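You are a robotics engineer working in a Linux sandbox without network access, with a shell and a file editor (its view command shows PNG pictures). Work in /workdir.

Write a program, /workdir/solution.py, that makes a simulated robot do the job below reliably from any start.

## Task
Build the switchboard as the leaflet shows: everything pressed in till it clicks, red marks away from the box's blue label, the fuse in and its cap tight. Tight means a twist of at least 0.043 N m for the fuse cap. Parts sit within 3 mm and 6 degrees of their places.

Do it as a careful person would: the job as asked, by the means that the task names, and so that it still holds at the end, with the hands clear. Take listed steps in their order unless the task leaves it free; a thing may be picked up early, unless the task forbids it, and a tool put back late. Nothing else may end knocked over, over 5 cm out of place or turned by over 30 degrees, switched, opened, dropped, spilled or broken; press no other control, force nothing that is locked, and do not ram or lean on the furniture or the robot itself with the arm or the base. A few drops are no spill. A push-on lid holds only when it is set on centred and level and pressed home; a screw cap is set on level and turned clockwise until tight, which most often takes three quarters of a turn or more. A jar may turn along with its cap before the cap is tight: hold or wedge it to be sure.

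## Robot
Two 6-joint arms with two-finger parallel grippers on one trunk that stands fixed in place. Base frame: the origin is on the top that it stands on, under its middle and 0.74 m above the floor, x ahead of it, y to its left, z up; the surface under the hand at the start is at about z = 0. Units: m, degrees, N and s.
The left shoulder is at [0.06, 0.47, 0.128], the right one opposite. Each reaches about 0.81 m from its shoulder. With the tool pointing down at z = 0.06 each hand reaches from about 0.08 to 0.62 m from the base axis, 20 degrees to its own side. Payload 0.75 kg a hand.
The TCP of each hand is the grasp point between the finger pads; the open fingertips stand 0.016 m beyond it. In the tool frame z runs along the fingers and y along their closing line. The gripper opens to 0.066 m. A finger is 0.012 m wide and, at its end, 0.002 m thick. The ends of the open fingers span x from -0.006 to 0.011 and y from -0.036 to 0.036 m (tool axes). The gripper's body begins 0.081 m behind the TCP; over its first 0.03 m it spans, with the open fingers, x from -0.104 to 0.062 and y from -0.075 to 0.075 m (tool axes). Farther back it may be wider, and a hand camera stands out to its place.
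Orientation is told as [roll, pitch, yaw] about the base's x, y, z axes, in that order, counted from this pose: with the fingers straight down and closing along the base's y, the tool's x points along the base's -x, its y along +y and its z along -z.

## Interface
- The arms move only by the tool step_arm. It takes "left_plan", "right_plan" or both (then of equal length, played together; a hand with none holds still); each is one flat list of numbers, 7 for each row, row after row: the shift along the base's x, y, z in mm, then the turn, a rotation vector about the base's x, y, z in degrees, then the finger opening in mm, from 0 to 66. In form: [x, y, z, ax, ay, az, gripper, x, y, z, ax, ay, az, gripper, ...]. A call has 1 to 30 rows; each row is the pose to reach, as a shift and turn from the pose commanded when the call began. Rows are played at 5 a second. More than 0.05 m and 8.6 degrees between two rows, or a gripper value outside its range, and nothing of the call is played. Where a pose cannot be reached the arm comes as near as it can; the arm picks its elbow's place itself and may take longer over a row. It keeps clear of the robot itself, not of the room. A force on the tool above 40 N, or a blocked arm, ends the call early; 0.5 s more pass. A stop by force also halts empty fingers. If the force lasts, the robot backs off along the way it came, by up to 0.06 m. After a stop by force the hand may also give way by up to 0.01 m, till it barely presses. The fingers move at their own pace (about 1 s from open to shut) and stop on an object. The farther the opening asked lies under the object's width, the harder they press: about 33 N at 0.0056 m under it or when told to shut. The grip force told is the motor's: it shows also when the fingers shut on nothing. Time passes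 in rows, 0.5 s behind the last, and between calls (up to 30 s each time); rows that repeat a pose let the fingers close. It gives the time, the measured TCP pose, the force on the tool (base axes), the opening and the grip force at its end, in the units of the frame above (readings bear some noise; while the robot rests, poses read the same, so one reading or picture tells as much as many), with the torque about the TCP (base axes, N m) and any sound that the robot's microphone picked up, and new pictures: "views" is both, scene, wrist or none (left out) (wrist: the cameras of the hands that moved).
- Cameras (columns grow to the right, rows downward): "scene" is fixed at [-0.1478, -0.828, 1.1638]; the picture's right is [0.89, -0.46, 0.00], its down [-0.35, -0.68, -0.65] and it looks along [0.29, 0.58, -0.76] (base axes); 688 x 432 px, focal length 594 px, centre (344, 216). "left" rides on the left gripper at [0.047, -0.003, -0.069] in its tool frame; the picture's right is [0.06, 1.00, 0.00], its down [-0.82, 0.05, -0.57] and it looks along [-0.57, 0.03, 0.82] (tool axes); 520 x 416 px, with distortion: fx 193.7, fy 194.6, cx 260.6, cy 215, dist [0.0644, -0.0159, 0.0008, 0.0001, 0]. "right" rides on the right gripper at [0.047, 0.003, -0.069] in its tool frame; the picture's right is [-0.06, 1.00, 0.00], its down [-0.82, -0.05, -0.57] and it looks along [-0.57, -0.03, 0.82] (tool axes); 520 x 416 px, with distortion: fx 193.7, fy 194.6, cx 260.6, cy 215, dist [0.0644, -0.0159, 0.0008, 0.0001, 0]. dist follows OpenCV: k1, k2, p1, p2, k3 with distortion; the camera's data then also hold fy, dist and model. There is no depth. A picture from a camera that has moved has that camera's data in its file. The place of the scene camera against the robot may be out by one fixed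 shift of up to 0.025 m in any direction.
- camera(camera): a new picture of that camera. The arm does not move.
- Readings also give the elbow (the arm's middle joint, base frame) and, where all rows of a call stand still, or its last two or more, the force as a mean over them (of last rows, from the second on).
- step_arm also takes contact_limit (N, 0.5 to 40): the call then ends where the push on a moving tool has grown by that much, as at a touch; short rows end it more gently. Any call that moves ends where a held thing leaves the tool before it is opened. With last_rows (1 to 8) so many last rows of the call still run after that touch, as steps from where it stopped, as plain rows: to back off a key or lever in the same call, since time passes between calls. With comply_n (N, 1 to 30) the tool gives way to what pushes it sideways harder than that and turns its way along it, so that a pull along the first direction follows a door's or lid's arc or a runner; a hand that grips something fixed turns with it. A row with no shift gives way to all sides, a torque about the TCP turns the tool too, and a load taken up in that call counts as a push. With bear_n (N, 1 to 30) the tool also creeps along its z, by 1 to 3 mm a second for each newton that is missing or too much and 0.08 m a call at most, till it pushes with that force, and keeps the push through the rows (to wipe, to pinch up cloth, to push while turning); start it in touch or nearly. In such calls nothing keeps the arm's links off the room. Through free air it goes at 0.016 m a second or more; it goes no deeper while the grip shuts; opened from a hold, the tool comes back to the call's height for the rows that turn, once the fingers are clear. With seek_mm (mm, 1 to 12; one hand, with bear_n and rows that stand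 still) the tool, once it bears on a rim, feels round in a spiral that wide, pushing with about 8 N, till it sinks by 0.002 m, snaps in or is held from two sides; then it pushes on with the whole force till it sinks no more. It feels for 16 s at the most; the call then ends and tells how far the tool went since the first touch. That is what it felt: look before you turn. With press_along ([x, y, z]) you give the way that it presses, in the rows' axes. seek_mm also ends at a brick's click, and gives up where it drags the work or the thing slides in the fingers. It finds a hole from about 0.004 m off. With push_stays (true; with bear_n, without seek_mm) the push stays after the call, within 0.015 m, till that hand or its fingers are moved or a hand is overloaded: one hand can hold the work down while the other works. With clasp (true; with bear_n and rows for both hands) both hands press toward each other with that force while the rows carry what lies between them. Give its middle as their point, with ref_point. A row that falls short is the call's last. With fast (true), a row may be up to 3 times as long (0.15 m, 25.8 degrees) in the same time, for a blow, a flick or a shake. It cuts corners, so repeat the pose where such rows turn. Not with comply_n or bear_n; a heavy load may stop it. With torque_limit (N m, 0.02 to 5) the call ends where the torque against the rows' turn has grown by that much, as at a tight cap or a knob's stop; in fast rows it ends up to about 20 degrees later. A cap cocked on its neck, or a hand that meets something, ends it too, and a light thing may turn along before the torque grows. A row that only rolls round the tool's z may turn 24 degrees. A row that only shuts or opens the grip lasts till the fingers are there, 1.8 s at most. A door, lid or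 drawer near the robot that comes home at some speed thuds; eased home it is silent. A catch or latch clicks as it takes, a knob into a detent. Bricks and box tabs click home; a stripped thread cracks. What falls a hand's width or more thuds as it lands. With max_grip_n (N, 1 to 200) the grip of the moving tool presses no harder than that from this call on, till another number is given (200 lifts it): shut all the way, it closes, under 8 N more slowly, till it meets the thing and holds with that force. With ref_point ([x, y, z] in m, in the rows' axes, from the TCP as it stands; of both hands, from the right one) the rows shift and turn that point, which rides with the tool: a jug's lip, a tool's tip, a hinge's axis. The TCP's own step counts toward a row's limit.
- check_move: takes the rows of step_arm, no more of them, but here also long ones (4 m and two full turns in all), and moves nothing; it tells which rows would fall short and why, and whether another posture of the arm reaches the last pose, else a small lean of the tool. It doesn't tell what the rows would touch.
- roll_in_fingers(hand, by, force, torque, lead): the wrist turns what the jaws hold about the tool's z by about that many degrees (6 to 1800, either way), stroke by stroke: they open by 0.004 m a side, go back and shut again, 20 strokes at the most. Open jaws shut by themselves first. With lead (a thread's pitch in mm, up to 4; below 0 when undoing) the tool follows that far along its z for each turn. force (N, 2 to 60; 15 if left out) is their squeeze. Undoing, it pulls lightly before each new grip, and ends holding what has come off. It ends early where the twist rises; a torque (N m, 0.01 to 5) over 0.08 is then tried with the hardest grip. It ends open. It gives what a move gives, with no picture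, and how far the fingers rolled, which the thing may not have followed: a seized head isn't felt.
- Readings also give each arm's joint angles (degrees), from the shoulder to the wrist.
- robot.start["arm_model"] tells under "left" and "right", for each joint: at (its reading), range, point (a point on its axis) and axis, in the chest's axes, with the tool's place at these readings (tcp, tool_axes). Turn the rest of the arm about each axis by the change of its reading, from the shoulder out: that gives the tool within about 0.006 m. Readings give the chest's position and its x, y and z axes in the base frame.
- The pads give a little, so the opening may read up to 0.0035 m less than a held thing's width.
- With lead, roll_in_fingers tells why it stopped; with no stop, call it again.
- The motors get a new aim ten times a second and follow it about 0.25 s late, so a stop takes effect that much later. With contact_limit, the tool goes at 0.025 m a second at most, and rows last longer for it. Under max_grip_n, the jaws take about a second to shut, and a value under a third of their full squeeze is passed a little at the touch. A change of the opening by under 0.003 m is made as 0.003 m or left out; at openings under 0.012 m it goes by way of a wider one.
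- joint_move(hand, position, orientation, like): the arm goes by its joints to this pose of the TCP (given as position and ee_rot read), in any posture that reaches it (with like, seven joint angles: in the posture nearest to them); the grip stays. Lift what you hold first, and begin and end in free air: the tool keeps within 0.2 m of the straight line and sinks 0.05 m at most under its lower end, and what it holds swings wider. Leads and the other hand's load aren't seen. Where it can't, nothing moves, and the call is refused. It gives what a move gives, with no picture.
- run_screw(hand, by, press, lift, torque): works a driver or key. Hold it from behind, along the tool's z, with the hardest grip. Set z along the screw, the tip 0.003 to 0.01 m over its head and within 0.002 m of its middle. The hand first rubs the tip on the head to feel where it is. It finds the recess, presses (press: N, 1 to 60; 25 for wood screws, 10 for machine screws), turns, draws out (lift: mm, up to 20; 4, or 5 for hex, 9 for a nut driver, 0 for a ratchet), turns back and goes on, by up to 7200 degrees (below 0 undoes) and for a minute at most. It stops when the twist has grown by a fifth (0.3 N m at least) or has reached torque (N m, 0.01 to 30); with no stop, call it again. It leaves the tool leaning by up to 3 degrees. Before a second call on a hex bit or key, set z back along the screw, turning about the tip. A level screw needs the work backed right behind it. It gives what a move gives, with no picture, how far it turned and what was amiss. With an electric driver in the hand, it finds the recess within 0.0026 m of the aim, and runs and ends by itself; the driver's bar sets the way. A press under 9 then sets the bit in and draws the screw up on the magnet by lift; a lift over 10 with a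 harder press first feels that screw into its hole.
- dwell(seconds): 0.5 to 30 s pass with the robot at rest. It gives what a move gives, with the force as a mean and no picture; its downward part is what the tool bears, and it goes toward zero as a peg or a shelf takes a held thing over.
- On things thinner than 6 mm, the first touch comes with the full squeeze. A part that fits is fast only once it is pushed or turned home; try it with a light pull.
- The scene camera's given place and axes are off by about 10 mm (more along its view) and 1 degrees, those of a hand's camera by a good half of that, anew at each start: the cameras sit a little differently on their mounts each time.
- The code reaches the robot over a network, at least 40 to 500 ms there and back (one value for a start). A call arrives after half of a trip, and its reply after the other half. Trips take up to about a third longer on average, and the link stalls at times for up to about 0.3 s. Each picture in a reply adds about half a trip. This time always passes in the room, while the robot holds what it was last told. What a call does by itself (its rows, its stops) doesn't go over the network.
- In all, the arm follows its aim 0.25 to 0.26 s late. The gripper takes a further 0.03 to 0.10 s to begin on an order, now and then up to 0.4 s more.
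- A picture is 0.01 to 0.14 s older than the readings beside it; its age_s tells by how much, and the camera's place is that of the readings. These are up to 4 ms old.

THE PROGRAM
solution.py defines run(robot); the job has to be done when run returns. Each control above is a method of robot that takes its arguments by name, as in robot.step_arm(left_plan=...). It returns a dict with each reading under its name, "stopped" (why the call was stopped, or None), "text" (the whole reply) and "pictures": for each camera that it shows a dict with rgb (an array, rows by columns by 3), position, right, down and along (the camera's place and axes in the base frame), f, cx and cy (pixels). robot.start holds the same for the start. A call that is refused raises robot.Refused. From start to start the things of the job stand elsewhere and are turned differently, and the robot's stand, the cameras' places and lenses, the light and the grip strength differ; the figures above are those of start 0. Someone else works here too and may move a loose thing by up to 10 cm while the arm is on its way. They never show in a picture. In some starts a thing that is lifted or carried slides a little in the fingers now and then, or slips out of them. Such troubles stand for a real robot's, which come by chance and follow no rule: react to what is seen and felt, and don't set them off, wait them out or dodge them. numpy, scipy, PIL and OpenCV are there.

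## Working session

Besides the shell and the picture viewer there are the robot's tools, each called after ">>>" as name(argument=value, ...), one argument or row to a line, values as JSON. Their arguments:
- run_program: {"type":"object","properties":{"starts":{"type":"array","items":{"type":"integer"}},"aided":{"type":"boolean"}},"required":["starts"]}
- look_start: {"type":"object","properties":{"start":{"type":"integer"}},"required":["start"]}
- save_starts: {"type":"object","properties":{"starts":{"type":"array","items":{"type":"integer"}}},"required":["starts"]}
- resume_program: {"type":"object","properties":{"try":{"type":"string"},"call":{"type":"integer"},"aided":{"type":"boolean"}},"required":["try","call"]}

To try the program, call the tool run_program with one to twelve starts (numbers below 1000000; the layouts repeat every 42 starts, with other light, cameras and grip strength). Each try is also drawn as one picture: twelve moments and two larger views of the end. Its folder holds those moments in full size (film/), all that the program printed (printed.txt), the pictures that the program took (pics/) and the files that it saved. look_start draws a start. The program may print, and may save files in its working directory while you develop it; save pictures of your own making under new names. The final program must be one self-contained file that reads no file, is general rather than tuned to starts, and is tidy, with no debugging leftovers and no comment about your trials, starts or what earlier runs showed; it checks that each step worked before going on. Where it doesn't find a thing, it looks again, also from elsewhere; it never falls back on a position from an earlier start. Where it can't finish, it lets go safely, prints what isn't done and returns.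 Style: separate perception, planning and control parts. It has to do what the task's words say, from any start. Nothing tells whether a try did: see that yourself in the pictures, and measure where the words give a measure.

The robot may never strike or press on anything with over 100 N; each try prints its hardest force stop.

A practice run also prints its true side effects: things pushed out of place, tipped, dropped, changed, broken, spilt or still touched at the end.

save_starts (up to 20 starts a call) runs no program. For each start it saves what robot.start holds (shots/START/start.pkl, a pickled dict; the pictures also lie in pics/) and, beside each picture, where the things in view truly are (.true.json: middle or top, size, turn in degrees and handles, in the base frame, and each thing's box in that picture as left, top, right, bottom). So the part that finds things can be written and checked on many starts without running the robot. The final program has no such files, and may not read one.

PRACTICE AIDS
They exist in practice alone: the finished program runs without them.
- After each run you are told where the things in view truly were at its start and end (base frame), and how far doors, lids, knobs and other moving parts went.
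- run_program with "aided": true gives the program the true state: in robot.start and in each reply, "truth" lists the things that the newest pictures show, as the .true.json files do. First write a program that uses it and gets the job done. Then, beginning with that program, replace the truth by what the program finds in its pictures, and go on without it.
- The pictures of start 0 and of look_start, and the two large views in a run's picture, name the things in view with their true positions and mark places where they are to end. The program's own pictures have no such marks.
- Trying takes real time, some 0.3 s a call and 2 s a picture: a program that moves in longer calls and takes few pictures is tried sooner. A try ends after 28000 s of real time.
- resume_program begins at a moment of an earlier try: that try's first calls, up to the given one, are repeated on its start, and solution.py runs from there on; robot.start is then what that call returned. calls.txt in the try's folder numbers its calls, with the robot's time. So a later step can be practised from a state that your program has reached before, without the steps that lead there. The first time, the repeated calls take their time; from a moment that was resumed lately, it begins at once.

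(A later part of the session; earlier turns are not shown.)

View /workdir/dev/m0.png

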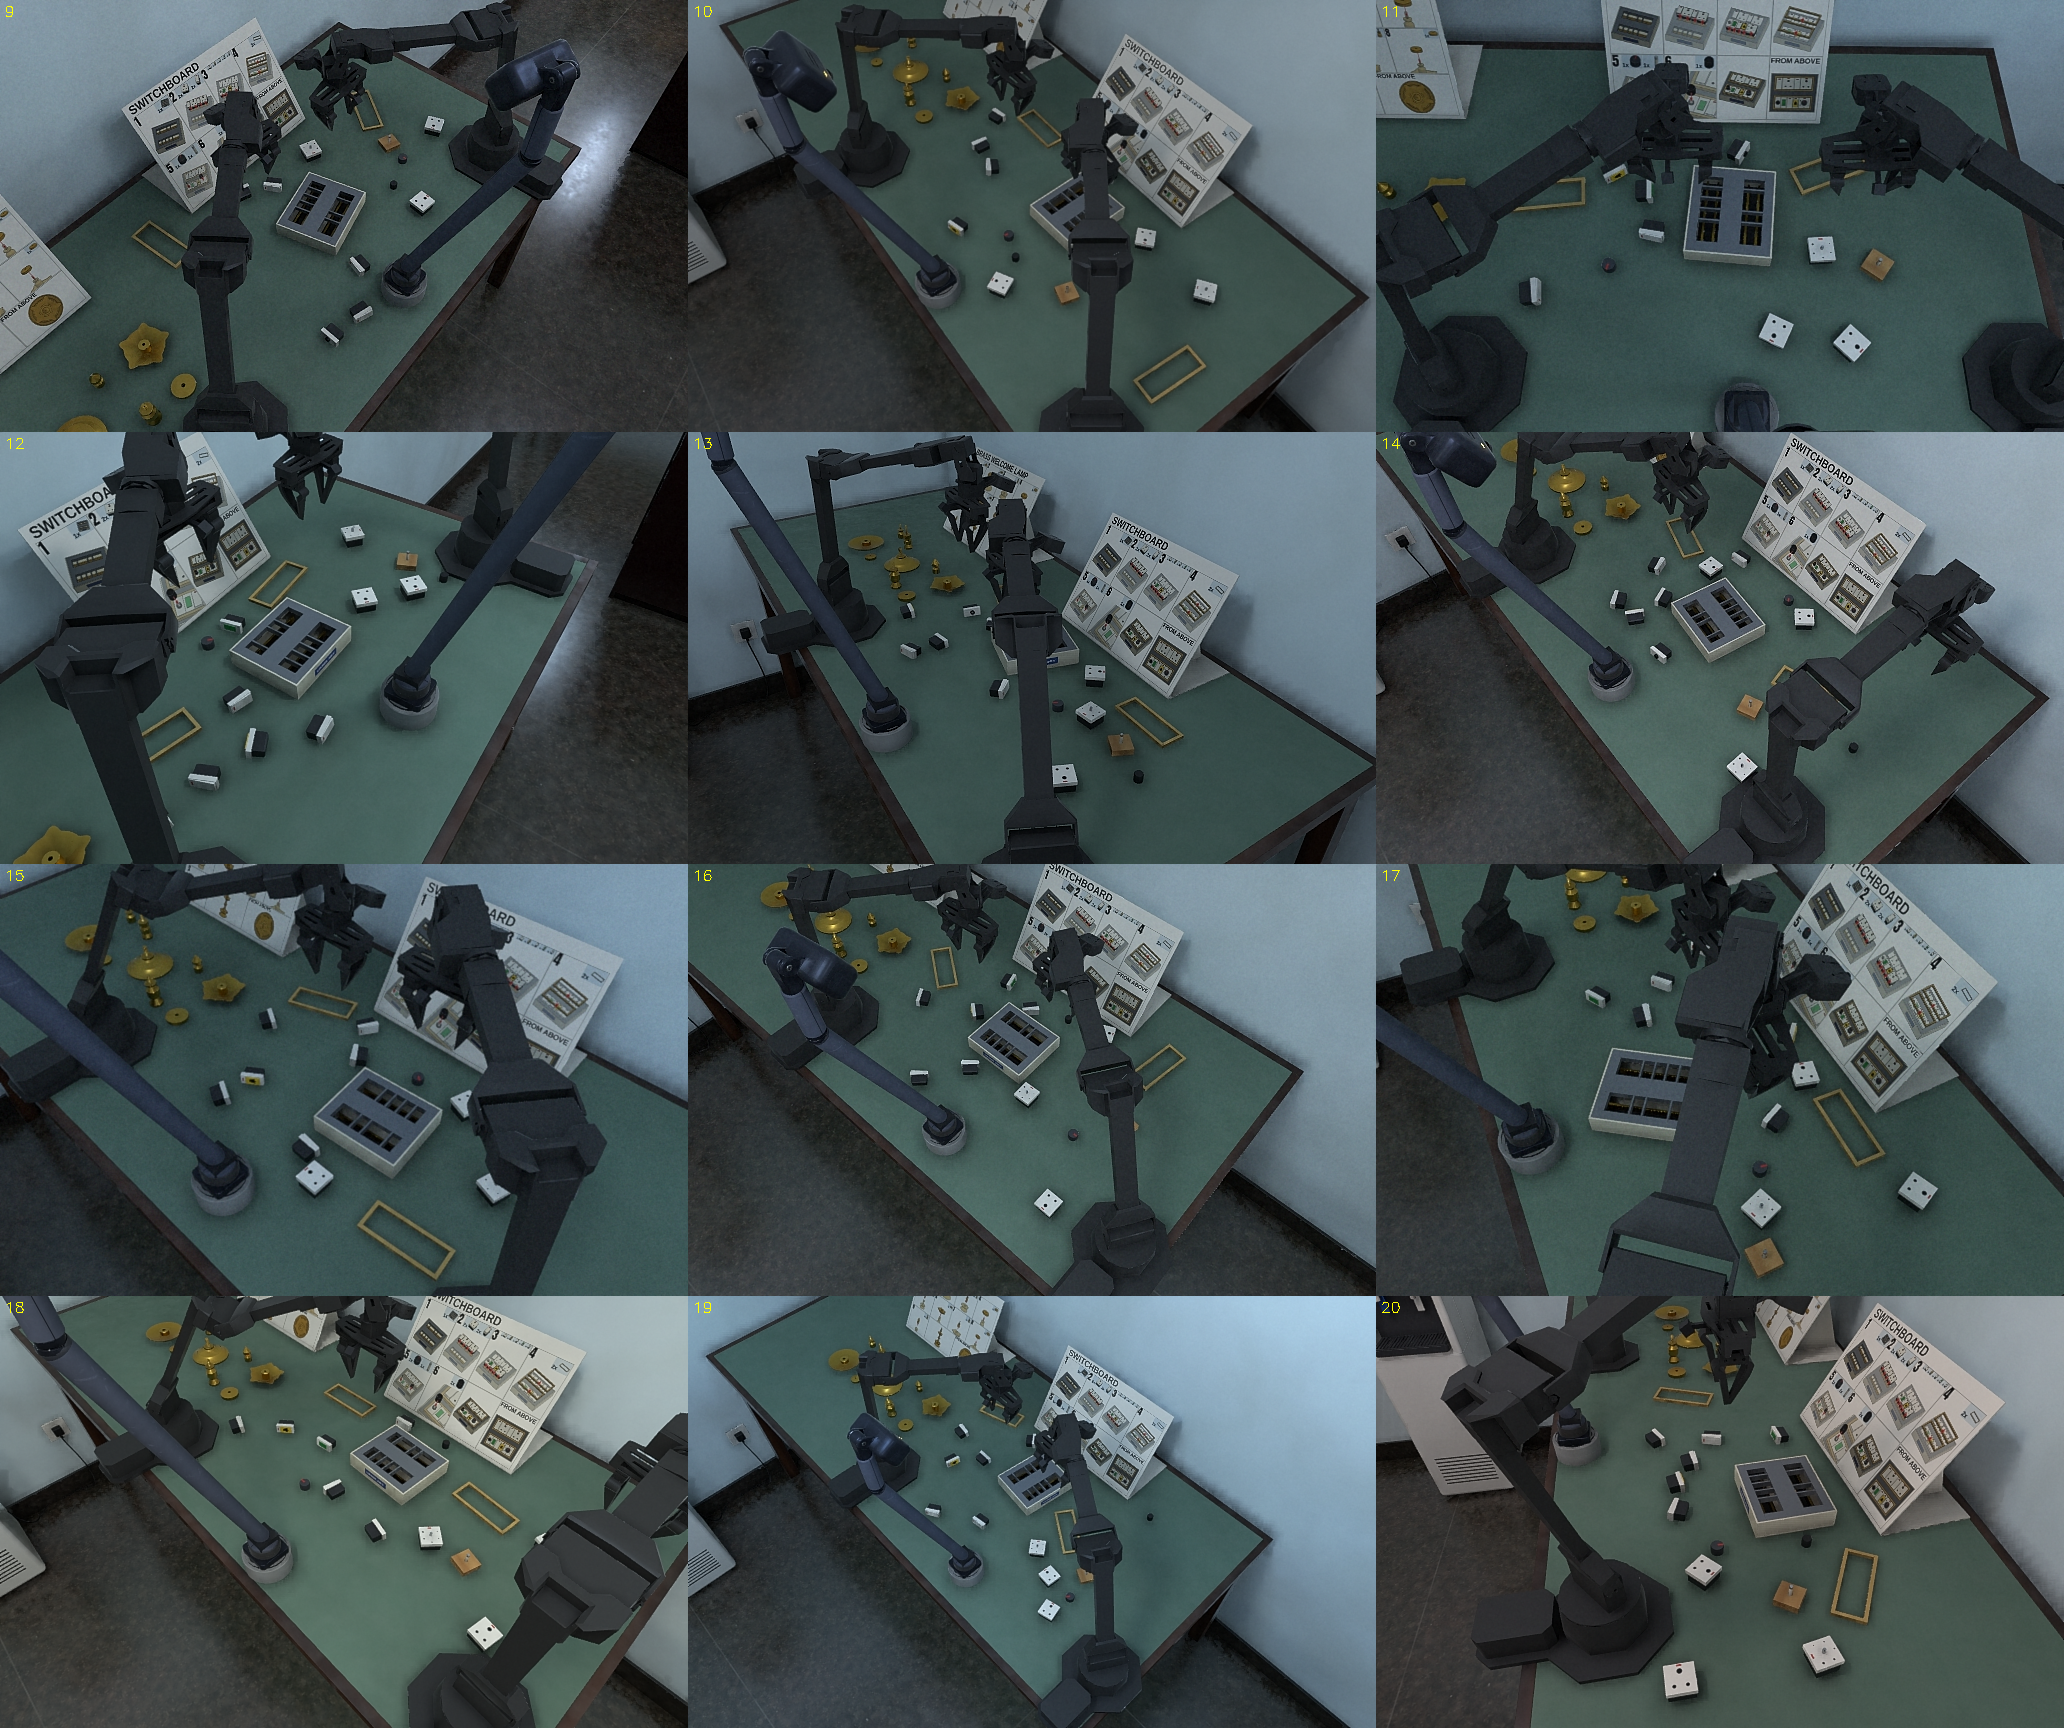

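View /workdir/dev/m1.png

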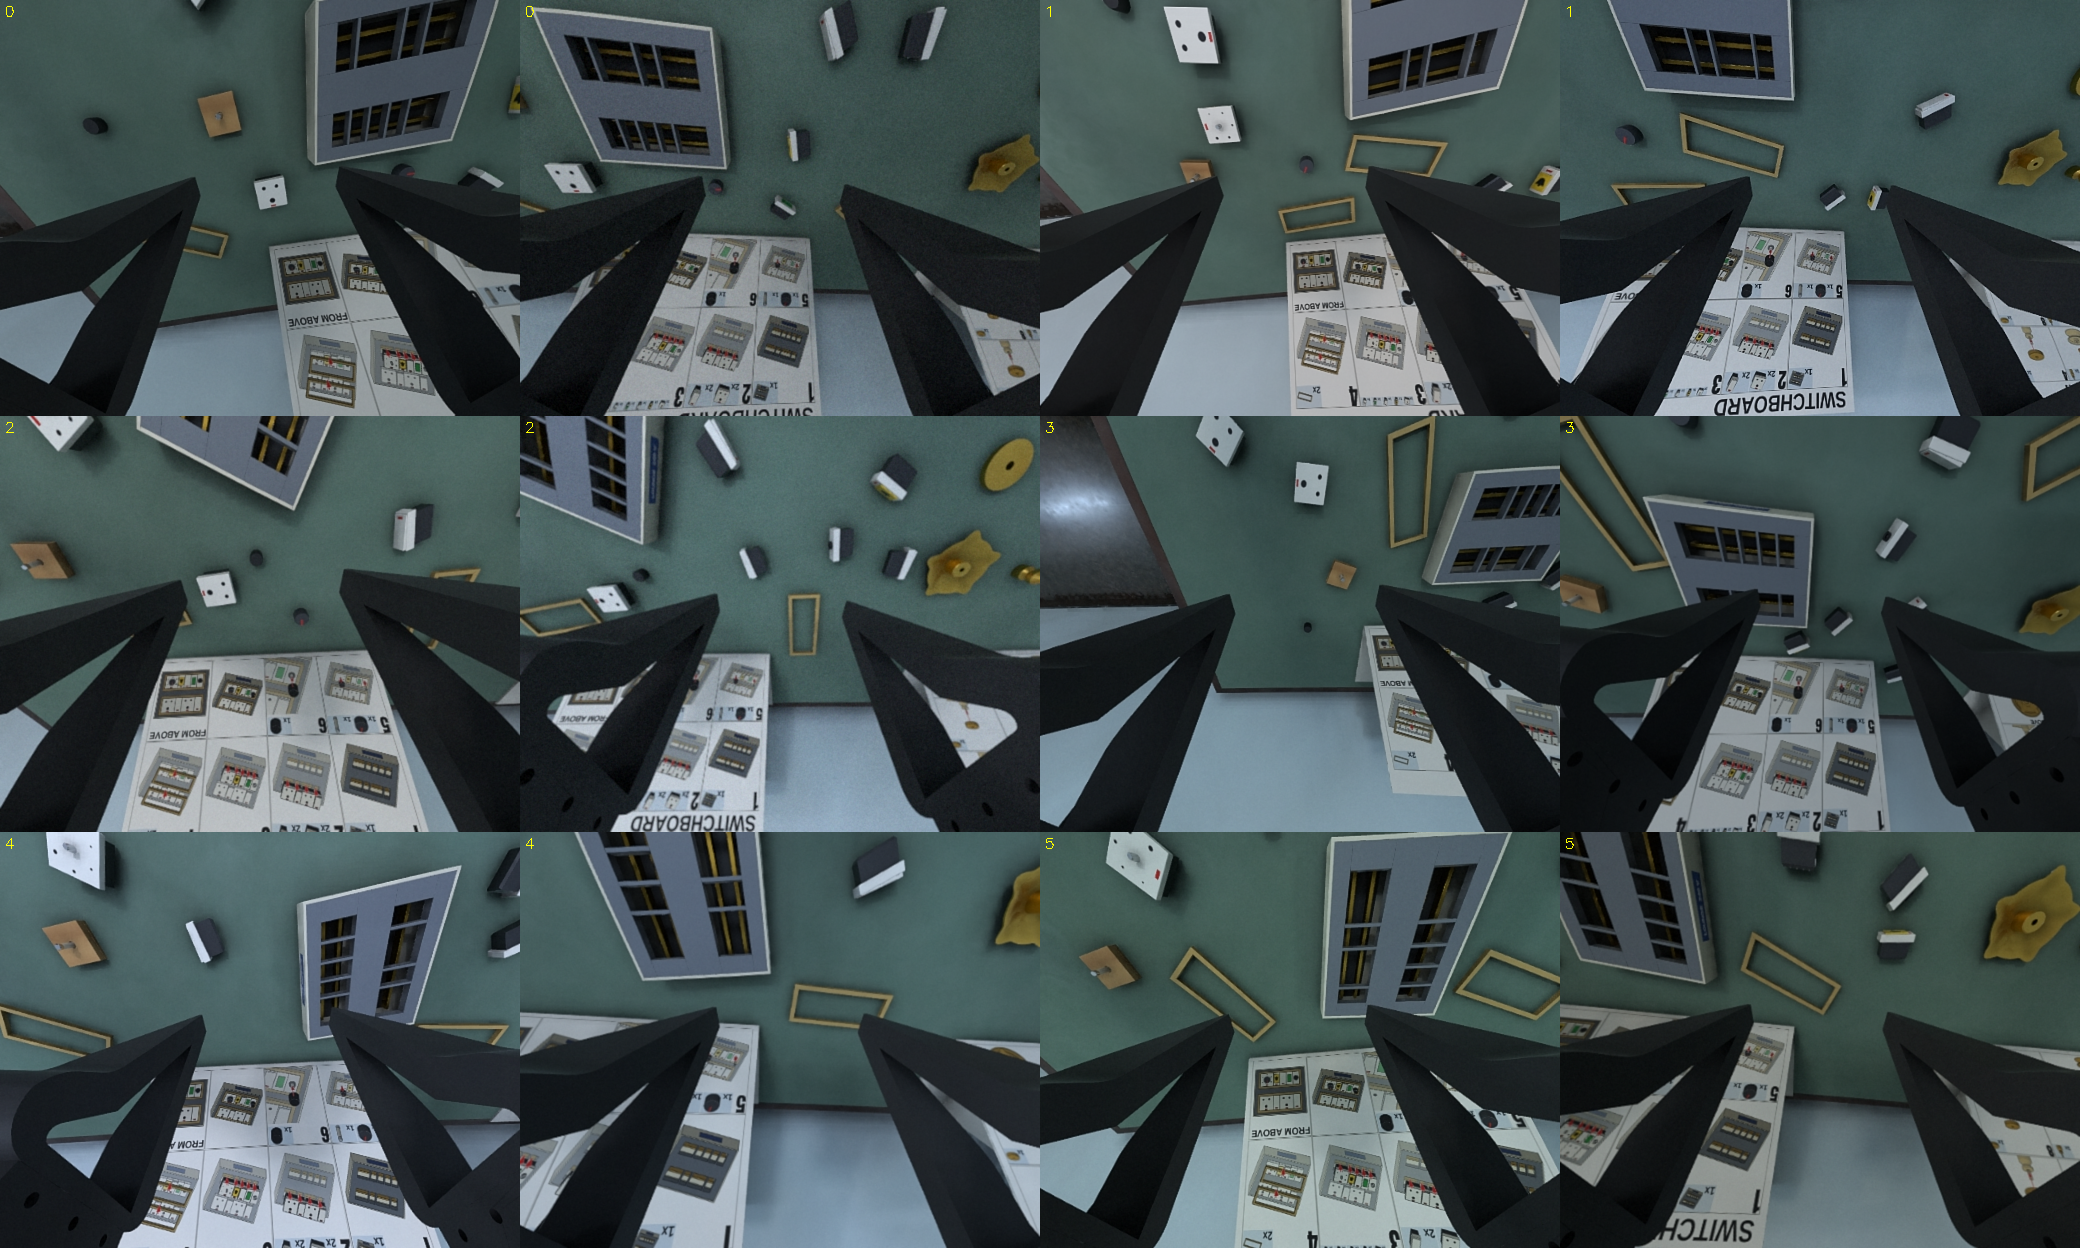

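```bash
cd /workdir; python3 -c "
import pickle,numpy as np
for i in range(45):
    s=pickle.load(open(f'shots/{i}/start.pkl','rb'))
    P=s['pictures']
    print(i,[ (round(P[c]['f'],1),P[c]['cx'],P[c]['cy'],P[c]['rgb'].shape[:2]) for c in ('left','right','scene')],P['scene']['position'],s['left_position'],s['right_position'],s['left_ee_rot'],s['right_ee_rot'],s['chest position'],s['arm_model']['left']['point'][0],s['arm_model']['right']['point'][0])
"
cat > solution.py <<'E'
import numpy as np, pickle, os, sys
from scipy.spatial.transform import Rotation as Rot
R0=np.diag([-1.,1,-1])
def rot(rpy): return Rot.from_euler('xyz',rpy,degrees=True).as_matrix()@R0
def run(robot):
    print(os.getcwd(), sys.path, os.listdir('.'))
    print([a for a in dir(robot) if not a.startswith('_')])
    s=robot.start
    print(s.get('truth'))
    cmd={h:[np.array(s[h+'_position']),rot(s[h+'_ee_rot'])] for h in ('left','right')}
    def go(h,p,R,g=66,views='wrist',**kw):
        d=(np.array(p)-cmd[h][0])*1000; rv=np.degrees(Rot.from_matrix(R@cmd[h][1].T).as_rotvec())
        n=int(max(np.linalg.norm(d)/35,np.linalg.norm(rv)/7))+1
        rows=[]
        for i in range(1,n+1): rows+=list(d*i/n)+list(rv*i/n)+[g]
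        rows+=rows[-7:]
        r=robot.step_arm(**{h+'_plan':[float(x) for x in rows]},views=views,**kw)
        cmd[h]=[np.array(p),R]
        print('go',h,p,r['text'])
        return r
    go('left',[0.3,0.3,0.25],rot([0,0,0]),views='none')
    for (y,z) in [(-0.12,0.22),(-0.24,0.2),(-0.14,0.2),(-0.04,0.2),(0.04,0.2)]:
        r=go('right',[0.50,y,z],rot([0,-40,0]))
    for (y,z) in [(0.04,0.12),(-0.06,0.12),(-0.16,0.12),(-0.26,0.12)]:
        r=go('right',[0.52,y,z],rot([0,-30,0]))
    print(r.keys())
E
```

```text
0 [(193.7, 260.6, 215.0, (416, 520)), (193.7, 260.6, 215.0, (416, 520)), (593.5, 344.0, 216.0, (432, 688))] [-0.1478 -0.828   1.1638] [0.3346, 0.112, 0.2665] [0.3651, -0.2027, 0.2266] [0.7, 0.5, -0.2] [-0.7, 0.5, 0.3] [-0.0, -0.0002, 0.1279] [0.06, 0.47, -0.048] [0.06, -0.47, -0.048]
1 [(193.7, 260.6, 215.0, (416, 520)), (193.7, 260.6, 215.0, (416, 520)), (593.5, 344.0, 216.0, (432, 688))] [-0.5921  1.0328  1.1608] [0.3319, 0.1198, 0.2718] [0.3203, -0.1487, 0.263] [0.7, 0.5, -0.2] [-0.5, 0.5, 0.3] [0.0, 0.0001, 0.1279] [0.06, 0.47, -0.048] [0.06, -0.47, -0.048]
2 [(193.7, 260.6, 215.0, (416, 520)), (193.7, 260.6, 215.0, (416, 520)), (593.5, 344.0, 216.0, (432, 688))] [-0.1937 -0.8209  1.1052] [0.3232, 0.1423, 0.2678] [0.3365, -0.1071, 0.2257] [0.8, 0.5, -0.2] [-0.8, 0.5, 0.2] [-0.0, -0.0001, 0.1281] [0.06, 0.47, -0.048] [0.06, -0.47, -0.048]
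3 [(193.7, 260.6, 215.0, (416, 520)), (193.7, 260.6, 215.0, (416, 520)), (593.5, 344.0, 216.0, (432, 688))] [-0.6935 -1.1019  1.1365] [0.2881, -0.0027, 0.2242] [0.325, -0.4059, 0.3244] [0.9, 0.4, -0.2] [-0.2, 0.7, 0.0] [0.0, 0.0001, 0.128] [0.06, 0.47, -0.048] [0.06, -0.47, -0.048]
4 [(193.7, 260.6, 215.0, (416, 520)), (193.7, 260.6, 215.0, (416, 520)), (534.4, 344.0, 216.0, (432, 688))] [-0.212  -0.4908  0.9304] [0.3579, 0.2148, 0.2267] [0.2873, -0.0256, 0.2254] [0.6, 0.6, -0.2] [-0.9, 0.4, 0.2] [0.0, -0.0001, 0.128] [0.06, 0.47, -0.048] [0.06, -0.47, -0.048]
5 [(193.7, 260.6, 215.0, (416, 520)), (193.7, 260.6, 215.0, (416, 520)), (534.4, 344.0, 216.0, (432, 688))] [-0.2444 -0.6019  1.197 ] [0.3909, 0.3068, 0.2528] [0.3512, -0.0413, 0.2251] [0.4, 0.8, -0.1] [-0.8, 0.6, 0.2] [-0.0001, -0.0001, 0.128] [0.06, 0.47, -0.048] [0.06, -0.47, -0.048]
6 [(193.7, 260.6, 215.0, (416, 520)), (193.7, 260.6, 215.0, (416, 520)), (472.7, 344.0, 216.0, (432, 688))] [-0.055   0.2831  0.9425] [0.3377, 0.1009, 0.2257] [0.317, -0.1541, 0.2267] [0.7, 0.5, -0.3] [-0.7, 0.5, 0.2] [0.0001, -0.0, 0.1282] [0.06, 0.47, -0.048] [0.06, -0.47, -0.048]
7 [(193.7, 260.6, 215.0, (416, 520)), (193.7, 260.6, 215.0, (416, 520)), (593.5, 344.0, 216.0, (432, 688))] [-0.3469 -0.8088  1.5351] [0.3221, 0.267, 0.2739] [0.3497, -0.0472, 0.2248] [0.5, 0.6, -0.1] [-0.9, 0.6, 0.3] [-0.0001, 0.0001, 0.1279] [0.06, 0.47, -0.048] [0.06, -0.47, -0.048]
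8 [(193.7, 260.6, 215.0, (416, 520)), (193.7, 260.6, 215.0, (416, 520)), (486.0, 344.0, 216.0, (432, 688))] [-0.1671 -0.6259  0.8802] [0.2872, 0.0272, 0.2252] [0.3654, -0.3149, 0.2917] [0.9, 0.4, -0.3] [-0.3, 0.5, 0.2] [0.0001, -0.0, 0.1281] [0.06, 0.47, -0.048] [0.06, -0.47, -0.048]
9 [(193.7, 260.6, 215.0, (416, 520)), (193.7, 260.6, 215.0, (416, 520)), (593.5, 344.0, 216.0, (432, 688))] [-0.2916  0.5756  1.198 ] [0.3413, 0.0887, 0.2256] [0.3158, -0.1563, 0.2266] [0.8, 0.5, -0.2] [-0.6, 0.6, 0.3] [-0.0001, -0.0, 0.128] [0.06, 0.47, -0.048] [0.06, -0.47, -0.048]
10 [(193.7, 260.6, 215.0, (416, 520)), (193.7, 260.6, 215.0, (416, 520)), (593.5, 344.0, 216.0, (432, 688))] [-0.2356 -0.6984  1.1884] [0.3588, 0.2128, 0.2264] [0.3424, -0.0852, 0.2255] [0.7, 0.7, -0.2] [-0.8, 0.6, 0.2] [-0.0, 0.0, 0.1281] [0.06, 0.47, -0.048] [0.06, -0.47, -0.048]
11 [(193.7, 260.6, 215.0, (416, 520)), (193.7, 260.6, 215.0, (416, 520)), (593.5, 344.0, 216.0, (432, 688))] [-0.1118  0.0542  1.0133] [0.3304, 0.1229, 0.2259] [0.3103, -0.1676, 0.2267] [0.8, 0.5, -0.2] [-0.6, 0.5, 0.3] [0.0, 0.0001, 0.1282] [0.06, 0.47, -0.048] [0.06, -0.47, -0.048]
12 [(193.7, 260.6, 215.0, (416, 520)), (193.7, 260.6, 215.0, (416, 520)), (529.6, 344.0, 216.0, (432, 688))] [-0.2134  0.5478  0.7708] [0.326, 0.1358, 0.2631] [0.3118, -0.1652, 0.2259] [0.8, 0.6, -0.2] [-0.5, 0.6, 0.4] [0.0, -0.0001, 0.128] [0.06, 0.47, -0.048] [0.06, -0.47, -0.048]
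13 [(193.7, 260.6, 215.0, (416, 520)), (193.7, 260.6, 215.0, (416, 520)), (593.5, 344.0, 216.0, (432, 688))] [-0.2593 -0.8978  0.8359] [0.2976, 0.1902, 0.2895] [0.288, -0.0225, 0.2249] [0.6, 0.5, -0.2] [-0.9, 0.5, 0.2] [-0.0, 0.0, 0.128] [0.06, 0.47, -0.048] [0.06, -0.47, -0.048]
14 [(193.7, 260.6, 215.0, (416, 520)), (193.7, 260.6, 215.0, (416, 520)), (593.5, 344.0, 216.0, (432, 688))] [-0.2425 -0.6946  1.1507] [0.2757, 0.0842, 0.2801] [0.3963, -0.4693, 0.2719] [0.7, 0.5, -0.3] [-0.1, 0.8, 0.2] [0.0001, 0.0002, 0.1281] [0.06, 0.47, -0.048] [0.06, -0.47, -0.048]
15 [(193.7, 260.6, 215.0, (416, 520)), (193.7, 260.6, 215.0, (416, 520)), (570.1, 344.0, 216.0, (432, 688))] [-0.2408 -0.4881  0.8447] [0.3449, 0.0722, 0.2256] [0.3035, -0.1809, 0.2798] [0.7, 0.5, -0.3] [-0.6, 0.5, 0.3] [-0.0001, 0.0001, 0.128] [0.06, 0.47, -0.048] [0.06, -0.47, -0.048]
16 [(193.7, 260.6, 215.0, (416, 520)), (193.7, 260.6, 215.0, (416, 520)), (585.7, 344.0, 216.0, (432, 688))] [-0.3236 -0.5628  1.252 ] [0.3023, 0.183, 0.2643] [0.3471, -0.0642, 0.2241] [0.6, 0.5, -0.2] [-0.8, 0.6, 0.2] [-0.0, -0.0, 0.1279] [0.06, 0.47, -0.048] [0.06, -0.47, -0.048]
17 [(193.7, 260.6, 215.0, (416, 520)), (193.7, 260.6, 215.0, (416, 520)), (575.9, 344.0, 216.0, (432, 688))] [ 0.0701 -0.57    0.8813] [0.348, 0.0548, 0.2249] [0.2789, -0.2178, 0.3268] [0.8, 0.6, -0.2] [-0.7, 0.5, 0.2] [0.0, -0.0001, 0.1281] [0.06, 0.47, -0.048] [0.06, -0.47, -0.048]
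18 [(193.7, 260.6, 215.0, (416, 520)), (193.7, 260.6, 215.0, (416, 520)), (453.4, 344.0, 216.0, (432, 688))] [-0.2196 -0.4824  0.8161] [0.3452, 0.0714, 0.2473] [0.3959, -0.4708, 0.24] [0.7, 0.6, -0.4] [0.1, 0.8, 0.0] [0.0, -0.0001, 0.128] [0.06, 0.47, -0.048] [0.06, -0.47, -0.048]
19 [(193.7, 260.6, 215.0, (416, 520)), (193.7, 260.6, 215.0, (416, 520)), (593.5, 344.0, 216.0, (432, 688))] [-0.4038 -0.724   1.5427] [0.3498, 0.2277, 0.2271] [0.282, -0.0653, 0.2713] [0.5, 0.6, -0.2] [-0.9, 0.3, 0.3] [-0.0001, 0.0, 0.1281] [0.06, 0.47, -0.048] [0.06, -0.47, -0.048]
20 [(193.7, 260.6, 215.0, (416, 520)), (193.7, 260.6, 215.0, (416, 520)), (486.6, 344.0, 216.0, (432, 688))] [ 0.1416 -0.9387  0.6886] [0.3952, 0.4708, 0.2035] [0.2803, -0.3108, 0.3177] [0.0, 0.7, -0.1] [-0.4, 0.5, 0.1] [-0.0, -0.0001, 0.128] [0.06, 0.47, -0.048] [0.06, -0.47, -0.048]
21 [(193.7, 260.6, 215.0, (416, 520)), (193.7, 260.6, 215.0, (416, 520)), (593.5, 344.0, 216.0, (432, 688))] [-0.8907 -1.4803  1.3181] [0.3372, 0.1038, 0.2567] [0.3658, -0.2011, 0.2261] [0.8, 0.5, -0.2] [-0.4, 0.6, 0.3] [0.0, 0.0001, 0.128] [0.06, 0.47, -0.048] [0.06, -0.47, -0.048]
22 [(193.7, 260.6, 215.0, (416, 520)), (193.7, 260.6, 215.0, (416, 520)), (575.0, 344.0, 216.0, (432, 688))] [-0.2583 -0.4616  1.2183] [0.3189, 0.1502, 0.2255] [0.323, -0.1426, 0.2564] [0.6, 0.6, -0.3] [-0.6, 0.5, 0.4] [0.0001, 0.0001, 0.1281] [0.06, 0.47, -0.048] [0.06, -0.47, -0.048]
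23 [(193.7, 260.6, 215.0, (416, 520)), (193.7, 260.6, 215.0, (416, 520)), (593.5, 344.0, 216.0, (432, 688))] [-0.2259  0.533   0.6451] [0.3364, 0.1058, 0.226] [0.2968, -0.1915, 0.2664] [0.8, 0.5, -0.2] [-0.5, 0.5, 0.2] [0.0001, 0.0, 0.1279] [0.06, 0.47, -0.048] [0.06, -0.47, -0.048]
24 [(193.7, 260.6, 215.0, (416, 520)), (193.7, 260.6, 215.0, (416, 520)), (593.5, 344.0, 216.0, (432, 688))] [-0.1622  0.6953  1.13  ] [0.3369, 0.1036, 0.2261] [0.3569, -0.2156, 0.2267] [0.7, 0.6, -0.3] [-0.6, 0.7, 0.3] [0.0, 0.0, 0.128] [0.06, 0.47, -0.048] [0.06, -0.47, -0.048]
25 [(193.7, 260.6, 215.0, (416, 520)), (193.7, 260.6, 215.0, (416, 520)), (593.5, 344.0, 216.0, (432, 688))] [-0.5812 -1.0582  1.1636] [0.326, 0.1336, 0.226] [0.3162, -0.1553, 0.2266] [0.7, 0.6, -0.3] [-0.7, 0.5, 0.3] [0.0, 0.0002, 0.1279] [0.06, 0.47, -0.048] [0.06, -0.47, -0.048]
26 [(193.7, 260.6, 215.0, (416, 520)), (193.7, 260.6, 215.0, (416, 520)), (411.5, 344.0, 216.0, (432, 688))] [-0.0758  0.4837  0.8329] [0.288, 0.0208, 0.2628] [0.4081, -0.2895, 0.2262] [0.2, 0.1, -0.2] [-0.4, 0.8, 0.3] [0.0, -0.0001, 0.1278] [0.06, 0.47, -0.048] [0.06, -0.47, -0.048]
27 [(193.7, 260.6, 215.0, (416, 520)), (193.7, 260.6, 215.0, (416, 520)), (593.5, 344.0, 216.0, (432, 688))] [-0.0637 -0.8667  1.0176] [0.3151, 0.1592, 0.2541] [0.2802, -0.0671, 0.267] [0.7, 0.5, -0.2] [-0.8, 0.4, 0.2] [-0.0, -0.0001, 0.1279] [0.06, 0.47, -0.048] [0.06, -0.47, -0.048]
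28 [(193.7, 260.6, 215.0, (416, 520)), (193.7, 260.6, 215.0, (416, 520)), (541.4, 344.0, 216.0, (432, 688))] [-0.0269  0.3733  0.8795] [0.3372, 0.1037, 0.225] [0.3625, -0.2059, 0.2258] [0.7, 0.6, -0.2] [-0.5, 0.6, 0.3] [0.0001, -0.0, 0.1279] [0.06, 0.47, -0.048] [0.06, -0.47, -0.048]
29 [(193.7, 260.6, 215.0, (416, 520)), (193.7, 260.6, 215.0, (416, 520)), (593.5, 344.0, 216.0, (432, 688))] [0.0149 0.5676 0.9817] [0.3967, 0.4705, 0.2758] [0.2982, -0.3821, 0.2804] [-0.1, 0.7, 0.0] [-0.1, 0.7, 0.1] [-0.0, -0.0, 0.1279] [0.06, 0.47, -0.048] [0.06, -0.47, -0.048]
30 [(193.7, 260.6, 215.0, (416, 520)), (193.7, 260.6, 215.0, (416, 520)), (593.5, 344.0, 216.0, (432, 688))] [-0.376   0.7382  1.0181] [0.2903, 0.202, 0.2816] [0.3375, -0.1003, 0.2249] [0.6, 0.5, -0.1] [-0.6, 0.4, 0.3] [0.0, -0.0001, 0.1281] [0.06, 0.47, -0.048] [0.06, -0.47, -0.048]
31 [(193.7, 260.6, 215.0, (416, 520)), (193.7, 260.6, 215.0, (416, 520)), (593.5, 344.0, 216.0, (432, 688))] [-0.1598  0.8218  0.8662] [0.2797, 0.0714, 0.2697] [0.2788, -0.2179, 0.3153] [0.8, 0.5, -0.3] [-0.6, 0.5, 0.2] [-0.0001, 0.0001, 0.1281] [0.06, 0.47, -0.048] [0.06, -0.47, -0.048]
32 [(193.7, 260.6, 215.0, (416, 520)), (193.7, 260.6, 215.0, (416, 520)), (593.5, 344.0, 216.0, (432, 688))] [-0.0381  0.4235  1.0059] [0.3967, 0.4699, 0.2837] [0.317, -0.3617, 0.2903] [0.2, 0.7, 0.1] [-0.3, 0.7, 0.1] [-0.0, 0.0002, 0.1279] [0.06, 0.47, -0.048] [0.06, -0.47, -0.048]
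33 [(193.7, 260.6, 215.0, (416, 520)), (193.7, 260.6, 215.0, (416, 520)), (530.7, 344.0, 216.0, (432, 688))] [0.0737 0.3999 0.93  ] [0.3333, 0.1141, 0.2259] [0.2611, -0.1216, 0.283] [0.8, 0.6, -0.3] [-0.6, 0.5, 0.3] [0.0, 0.0001, 0.1281] [0.06, 0.47, -0.048] [0.06, -0.47, -0.048]
34 [(193.7, 260.6, 215.0, (416, 520)), (193.7, 260.6, 215.0, (416, 520)), (546.4, 344.0, 216.0, (432, 688))] [-0.1267 -0.5503  0.8212] [0.344, 0.0774, 0.2543] [0.2942, -0.1954, 0.2771] [0.9, 0.6, -0.3] [-0.7, 0.5, 0.3] [-0.0, -0.0, 0.128] [0.06, 0.47, -0.048] [0.06, -0.47, -0.048]
35 [(193.7, 260.6, 215.0, (416, 520)), (193.7, 260.6, 215.0, (416, 520)), (593.5, 344.0, 216.0, (432, 688))] [-0.0529 -0.113   1.3815] [0.3454, 0.0688, 0.225] [0.2852, -0.2088, 0.2951] [0.9, 0.6, -0.3] [-0.5, 0.5, 0.3] [-0.0001, 0.0001, 0.1279] [0.06, 0.47, -0.048] [0.06, -0.47, -0.048]
36 [(193.7, 260.6, 215.0, (416, 520)), (193.7, 260.6, 215.0, (416, 520)), (556.9, 344.0, 216.0, (432, 688))] [ 0.1317 -0.8336  0.6423] [0.337, 0.1022, 0.2262] [0.2973, -0.19, 0.258] [0.7, 0.6, -0.3] [-0.5, 0.6, 0.3] [-0.0001, -0.0001, 0.1278] [0.06, 0.47, -0.048] [0.06, -0.47, -0.048]
37 [(193.7, 260.6, 215.0, (416, 520)), (193.7, 260.6, 215.0, (416, 520)), (593.5, 344.0, 216.0, (432, 688))] [-0.1834  0.7306  1.1353] [0.3302, 0.1235, 0.2259] [0.3276, -0.1301, 0.2716] [0.8, 0.5, -0.3] [-0.7, 0.6, 0.3] [-0.0001, 0.0, 0.1278] [0.06, 0.47, -0.048] [0.06, -0.47, -0.048]
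38 [(193.7, 260.6, 215.0, (416, 520)), (193.7, 260.6, 215.0, (416, 520)), (593.5, 344.0, 216.0, (432, 688))] [-0.2219 -0.9778  1.4782] [0.3426, 0.0846, 0.2596] [0.3465, -0.2314, 0.2272] [0.8, 0.5, -0.3] [-0.4, 0.7, 0.2] [-0.0001, -0.0001, 0.128] [0.06, 0.47, -0.048] [0.06, -0.47, -0.048]
39 [(193.7, 260.6, 215.0, (416, 520)), (193.7, 260.6, 215.0, (416, 520)), (593.5, 344.0, 216.0, (432, 688))] [ 6.0000e-04 -1.0709e+00  7.7160e-01] [0.3189, 0.1504, 0.2262] [0.3331, -0.1156, 0.2632] [0.7, 0.5, -0.3] [-0.7, 0.5, 0.3] [-0.0, -0.0001, 0.1281] [0.06, 0.47, -0.048] [0.06, -0.47, -0.048]
40 [(193.7, 260.6, 215.0, (416, 520)), (193.7, 260.6, 215.0, (416, 520)), (588.9, 344.0, 216.0, (432, 688))] [-0.3489 -0.536   0.6428] [0.3402, 0.2429, 0.2621] [0.3464, -0.067, 0.2252] [0.6, 0.7, -0.2] [-0.8, 0.6, 0.3] [-0.0003, -0.0, 0.1278] [0.06, 0.47, -0.048] [0.06, -0.47, -0.048]
41 [(193.7, 260.6, 215.0, (416, 520)), (193.7, 260.6, 215.0, (416, 520)), (593.5, 344.0, 216.0, (432, 688))] [-0.3512  0.5502  1.2235] [0.3005, 0.1857, 0.278] [0.3345, -0.1122, 0.2248] [0.6, 0.5, -0.2] [-0.7, 0.6, 0.2] [0.0, 0.0, 0.128] [0.06, 0.47, -0.048] [0.06, -0.47, -0.048]
42 [(193.7, 260.6, 215.0, (416, 520)), (193.7, 260.6, 215.0, (416, 520)), (593.5, 344.0, 216.0, (432, 688))] [-0.3892 -1.0318  1.4351] [0.3396, 0.0935, 0.2262] [0.3486, -0.2303, 0.2277] [0.7, 0.6, -0.3] [-0.5, 0.4, 0.2] [-0.0001, 0.0001, 0.128] [0.06, 0.47, -0.048] [0.06, -0.47, -0.048]
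43 [(193.7, 260.6, 215.0, (416, 520)), (193.7, 260.6, 215.0, (416, 520)), (593.5, 344.0, 216.0, (432, 688))] [-0.1459  0.6632  1.1546] [0.3379, 0.0986, 0.2253] [0.3259, -0.1351, 0.2259] [0.7, 0.4, -0.4] [-0.7, 0.6, 0.2] [-0.0, -0.0001, 0.1281] [0.06, 0.47, -0.048] [0.06, -0.47, -0.048]
44 [(193.7, 260.6, 215.0, (416, 520)), (193.7, 260.6, 215.0, (416, 520)), (593.5, 344.0, 216.0, (432, 688))] [-0.0783 -0.9119  1.0798] [0.3294, 0.1258, 0.2261] [0.3378, -0.1027, 0.2488] [0.7, 0.4, -0.3] [-0.8, 0.6, 0.1] [-0.0001, 0.0, 0.1282] [0.06, 0.47, -0.048] [0.06, -0.47, -0.048]
```

>>> run_program(
  starts=[2],
  aided=true,
)

```text
start 2: the program ran to its end; ended at 15 s after 10 calls; force stops 0; side effects: none; picture: runs/005_start2/film.png
truly, at the start (base frame, m): switchboard box middle [0.209, -0.096, 0.02], turned 153.0 degrees; cartridge fuse middle [0.358, -0.396, 0.021], turned -94.0 degrees; switch module middle [0.373, 0.321, 0.011], turned -94.0 degrees; socket module middle [0.41, -0.172, 0.016], turned -176.0 degrees; switch module middle [0.227, 0.059, 0.011], turned -58.0 degrees; socket module middle [0.363, -0.52, 0.016], turned -131.0 degrees; fuse holder module middle [0.337, 0.225, 0.011], turned 96.0 degrees; pilot light module middle [0.082, 0.063, 0.01], turned -140.0 degrees; switch module middle [0.358, 0.086, 0.011], turned 108.0 degrees; bell push module middle [0.263, 0.283, 0.01], turned 148.0 degrees; fan regulator module middle [0.23, -0.277, 0.021], turned -155.0 degrees; regulator knob middle [0.477, -0.046, 0.008], turned -88.0 degrees; fuse cap middle [0.376, -0.112, 0.009], turned 25.0 degrees; cover frame middle [0.497, 0.171, 0.004], turned 0.0 degrees; cover frame middle [0.457, -0.311, 0.004], turned 99.0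 degrees; switchboard leaflet middle [0.658, -0.119, 0.133], turned -92.0 degrees
truly, at the end (base frame, m): switchboard box middle [0.209, -0.096, 0.02], turned 153.0 degrees; switch module middle [0.373, 0.321, 0.011], turned -94.0 degrees; socket module middle [0.41, -0.172, 0.016], turned -176.0 degrees; switch module middle [0.227, 0.059, 0.011], turned -58.0 degrees; socket module middle [0.363, -0.52, 0.016], turned -131.0 degrees; fuse holder module middle [0.337, 0.225, 0.011], turned 96.0 degrees; pilot light module middle [0.082, 0.063, 0.01], turned -140.0 degrees; switch module middle [0.358, 0.086, 0.011], turned 108.0 degrees; bell push module middle [0.263, 0.283, 0.01], turned 148.0 degrees; regulator knob middle [0.477, -0.046, 0.008], turned -88.0 degrees; fuse cap middle [0.376, -0.112, 0.009], turned 25.0 degrees; cover frame middle [0.497, 0.171, 0.004], turned 0.0 degrees; cover frame middle [0.457, -0.311, 0.004], turned 99.0 degrees; fuse block middle [0.358, -0.396, 0.008], turned -94.0 degrees; switchboard leaflet middle [0.658, -0.119, 0.133], turned -92.0 degrees; wide lamp collar middle [0.26, 0.42, 0.006], turned -90.0 degrees

left_elbow: [0.056, 0.4727, 0.4339]
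right_position: [0.5053, -0.1012, 0.1499]
right_ee_rot: [-0.6, -34.6, 0.8]
right_wrist_force: [4.4, 5.3, 0.3]
right_torque: [-0.04, 0.08, -0.04]
right_opening: 0.0661
right_gripper_force: 0.2
right_joint angles: [48.0, 29.6, 0.0, 69.0, -29.2, 60.2, 57.3]
right_elbow: [0.194, -0.3209, 0.359]
right joints allow a turn about the tool's z of: [110.0, -230.0]
chest position: [-0.0, -0.0001, 0.1281]
chest axes: [[1.0, 0.0, 0.0], [0.0, 1.0, 0.0], [0.0, 0.0, 1.0]]
go right [0.52, -0.16, 0.12] time_s: 13.3
left_position: [0.2993, 0.3003, 0.2513]
left_ee_rot: [-0.1, 0.3, -0.2]
left_wrist_force: [0.4, -0.3, -0.5]
left_torque: [0.03, 0.01, 0.02]
left_opening: 0.0661
left_gripper_force: 0.0
left_joint angles: [35.2, -12.3, 0.0, 99.0, 0.3, 93.5, 35.0]
left_elbow: [0.056, 0.4727, 0.4339]
right_position: [0.5064, -0.2001, 0.156]
right_ee_rot: [-0.1, -34.8, 0.5]
right_wrist_force: [3.6, 3.7, 0.1]
right_torque: [-0.08, 0.06, -0.01]
right_opening: 0.0661
right_gripper_force: 0.1
right_joint angles: [39.0, 15.8, 0.0, 89.8, -28.0, 49.5, 52.2]
right_elbow: [0.168, -0.3833, 0.4001]
right joints allow a turn about the tool's z of: [120.0, -220.0]
chest position: [-0.0, -0.0001, 0.1281]
chest axes: [[1.0, 0.0, 0.0], [0.0, 1.0, 0.0], [0.0, 0.0, 1.0]]
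go right [0.52, -0.26, 0.12] time_s: 14.8
left_position: [0.2993, 0.3003, 0.2514]
left_ee_rot: [-0.1, 0.2, -0.2]
left_wrist_force: [0.3, -1.1, -0.3]
left_torque: [0.06, -0.02, 0.03]
left_opening: 0.0661
left_gripper_force: 0.0
left_joint angles: [35.1, -12.3, 0.0, 99.0, 0.3, 93.5, 35.0]
left_elbow: [0.0549, 0.4731, 0.434]
right_position: [0.5078, -0.3026, 0.1568]
right_ee_rot: [0.3, -34.8, 0.3]
right_wrist_force: [3.1, 1.8, 0.6]
right_torque: [-0.1, 0.06, -0.02]
right_opening: 0.0661
right_gripper_force: 0.0
right_joint angles: [26.4, 5.9, 0.0, 103.5, -22.1, 40.8, 39.0]
right_elbow: [0.1402, -0.4301, 0.4199]
right joints allow a turn about the tool's z of: [130.0, -210.0]
chest position: [-0.0, -0.0001, 0.1281]
chest axes: [[1.0, 0.0, 0.0], [0.0, 1.0, 0.0], [0.0, 0.0, 1.0]]
dict_keys(['stopped', 'text', 'time_s', 'left_position', 'left_ee_rot', 'left_wrist_force', 'left_torque', 'left_opening', 'left_gripper_force', 'left_joint angles', 'left_elbow', 'right_position', 'right_ee_rot', 'right_wrist_force', 'right_torque', 'right_opening', 'right_gripper_force', 'right_joint angles', 'right_elbow', "right joints allow a turn about the tool's z of", 'chest position', 'chest axes', 'truth', 'pictures'])
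```

```bash
cd /workdir/runs/005_start2; ls -R . | head -80; cut -c1-1500 printed.txt | head -70; cat calls.txt | cut -c1-300
```

```text
.:
calls.txt
film
film.png
pics
printed.txt
solution.py

./film:
00_0s.png
01_0s.png
02_5s.png
03_5s.png
04_5s.png
05_5s.png
06_12s.png
07_12s.png
08_12s.png
09_12s.png
10_15s.png
11_15s.png

./pics:
000_left.json
000_left.png
000_right.json
000_right.png
000_scene.json
000_scene.png
002_right.json
002_right.png
003_right.json
003_right.png
005_right.json
005_right.png
006_right.json
006_right.png
007_right.json
007_right.png
008_right.json
008_right.png
009_right.json
009_right.png
011_right.json
011_right.png
012_right.json
012_right.png
['Refused', 'start']
[{'name': 'switchboard box', 'centre': [0.209, -0.096, 0.02], 'size': [0.176, 0.156, 0.04], 'yaw': 153.0, 'tilt': 0, 'foot_top_z': [0.0, 0.04]}, {'name': 'cartridge fuse', 'centre': [0.358, -0.396, 0.021], 'size': [0.006, 0.006, 0.032], 'yaw': -94.0, 'tilt': 0, 'foot_top_z': [0.005, 0.037]}, {'name': 'switch module', 'centre': [0.373, 0.321, 0.011], 'size': [0.022, 0.045, 0.035], 'yaw': -94.0, 'tilt': 85, 'foot_top_z': [-0.002, 0.023]}, {'name': 'socket module', 'centre': [0.41, -0.172, 0.016], 'size': [0.044, 0.045, 0.031], 'yaw': -176.0, 'tilt': 0, 'foot_top_z': [0.0, 0.031]}, {'name': 'switch module', 'centre': [0.227, 0.059, 0.011], 'size': [0.022, 0.045, 0.035], 'yaw': -58.0, 'tilt': 85, 'foot_top_z': [-0.002, 0.023]}, {'name': 'socket module', 'centre': [0.363, -0.52, 0.016], 'size': [0.044, 0.045, 0.031], 'yaw': -131.0, 'tilt': 0, 'foot_top_z': [0.0, 0.031]}, {'name': 'fuse holder module', 'centre': [0.337, 0.225, 0.011], 'size': [0.022, 0.045, 0.035], 'yaw': 96.0, 'tilt': 85, 'foot_top_z': [-0.002, 0.023]}, {'name': 'pilot light module', 'centre': [0.082, 0.063, 0.01],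 'size': [0.022, 0.045, 0.032], 'yaw': -140.0, 'tilt': 85, 'foot_top_z': [-0.002, 0.023]}, {'name': 'switch module', 'centre': [0.358, 0.086, 0.011], 'size': [0.022, 0.045, 0.035], 'yaw': 108.0, 'tilt': 85, 'foot_top_z': [-0.002, 0.023]}, {'name': 'bell push module', 'centre': [0.263, 0.283, 0.01], 'size': [0.022, 0.045, 0.033], 'yaw': 148.0, 'tilt': 85, 'foot_top_z': [-0.002, 0.023]}, {'name': 'fan regu
go left [0.3, 0.3, 0.25] time_s: 1.8
left_position: [0.3, 0.3, 0.2517]
left_ee_rot: [-0.1, 0.3, -0.2]
left_wrist_force: [3.0, -1.7, 1.5]
left_torque: [0.08, 0.06, 0.03]
left_opening: 0.0661
left_gripper_force: 0.0
left_joint angles: [35.2, -12.1, 0.0, 98.8, 0.2, 93.5, 35.0]
left_elbow: [0.056, 0.4727, 0.4339]
right_position: [0.3364, -0.1072, 0.2258]
right_ee_rot: [-0.8, 0.5, 0.2]
right_wrist_force: [-1.6, -1.6, -1.2]
right_torque: [0.05, -0.1, -0.02]
right_opening: 0.0661
right_gripper_force: 0.0
right_joint angles: [52.7, 20.7, 0.0, 62.1, 0.0, 98.1, 52.5]
right_elbow: [0.158, -0.341, 0.388]
left joints allow a turn about the tool's z of: [210.0, -140.0]
chest position: [-0.0, -0.0001, 0.1281]
chest axes: [[1.0, 0.0, 0.0], [0.0, 1.0, 0.0], [0.0, 0.0, 1.0]]
go right [0.5, -0.12, 0.22] time_s: 3.7
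left_position: [0.2998, 0.3001, 0.2515]
left_ee_rot: [-0.1, 0.3, -0.2]
left_wrist_force: [2.4, -1.5, 1.3]
left_torque: [0.09, 0.01, -0.01]
left_opening: 0.0661
left_gripper_force: 0.1
left_joint angles: [35.2, -12.1, 0.0, 98.8, 0.2, 93.5, 35.0]
left_elbow: [0.056, 0.4727, 0.4339]
right_position: [0.4972, -0.1211, 0.223]
right_ee_rot: [1.0, -39.9, -0.1]
right_wrist_force: [0.1, 0.3, 1.6]
right_torque: [-0.02, 0.07, -0.06]
right_opening: 0.0661
right_gripper_force: 0.0
right_joint angles: [48.2, 21.2, 0.0, 70.7, -31.8, 62.3, 56.5]
right_elbow: [0.1692, -0.3481, 0.3862]
right joints allow a turn about the tool's z of: [110.0, -230.0]
chest position: [-0.0, -0.0001, 0.1281]
chest axes: [[1.0, 0.0, 0.0], [0.0, 1.0, 0.0], [0.0, 0.0, 1.0]]
go right [0.5, -0.24, 0.2] time_s: 5.3
left_position: [0.2997, 0.3002, 0.2514]
left_ee_rot: [-0.1, 0.3, -0.2]
left_wrist_force: [2.0, -1.4, 1.4]
left_torque: [0.07, -0.01, 0.01]
left_opening: 0.0661
left_gripper_force: 0.0
left_joint angles: [35.2, -12.2, 0.0, 98.9, 0.2, 93.5, 35.0]
left_elbow: [0.056, 0.4727, 0.4339]
right_position: [0.5003, -0.2409, 0.1942]
right_ee_rot: [-0.2, -39.1, 0.6]
right_wrist_force: [2.9, 2.5, 1.3]
right_torque: [-0.11, 0.02, -0.05]
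right_opening: 0.0661
right_gripper_force: 0.1
right_joint angles: [36.0, 7.2, 0.0, 96.1, -30.0, 47.4, 50.3]
right_elbow: [0.1382, -0.413, 0.4181]
right joints allow a turn about the tool's z of: [120.0, -220.0]
chest position: [-0.0, -0.0001, 0.1281]
chest axes: [[1.0, 0.0, 0.0], [0.0, 1.0, 0.0], [0.0, 0.0, 1.0]]
go right [0.5, -0.14, 0.2] time_s: 6.8
left_position: [0.2996, 0.3003, 0.2514]
left_ee_rot: [-0.1, 0.3, -0.2]
left_wrist_force: [1.3, -1.7, 1.0]
left_torque: [0.04, 0.03, 0.01]
left_opening: 0.0661
left_gripper_force: 0.1
1 1.8 s step_arm
2 3.7 s step_arm
3 5.3 s step_arm
4 6.8 s step_arm
5 8.2 s step_arm
6 9.3 s step_arm
7 10.3 s step_arm
8 11.9 s step_arm
9 13.3 s step_arm
10 14.8 s step_arm
```

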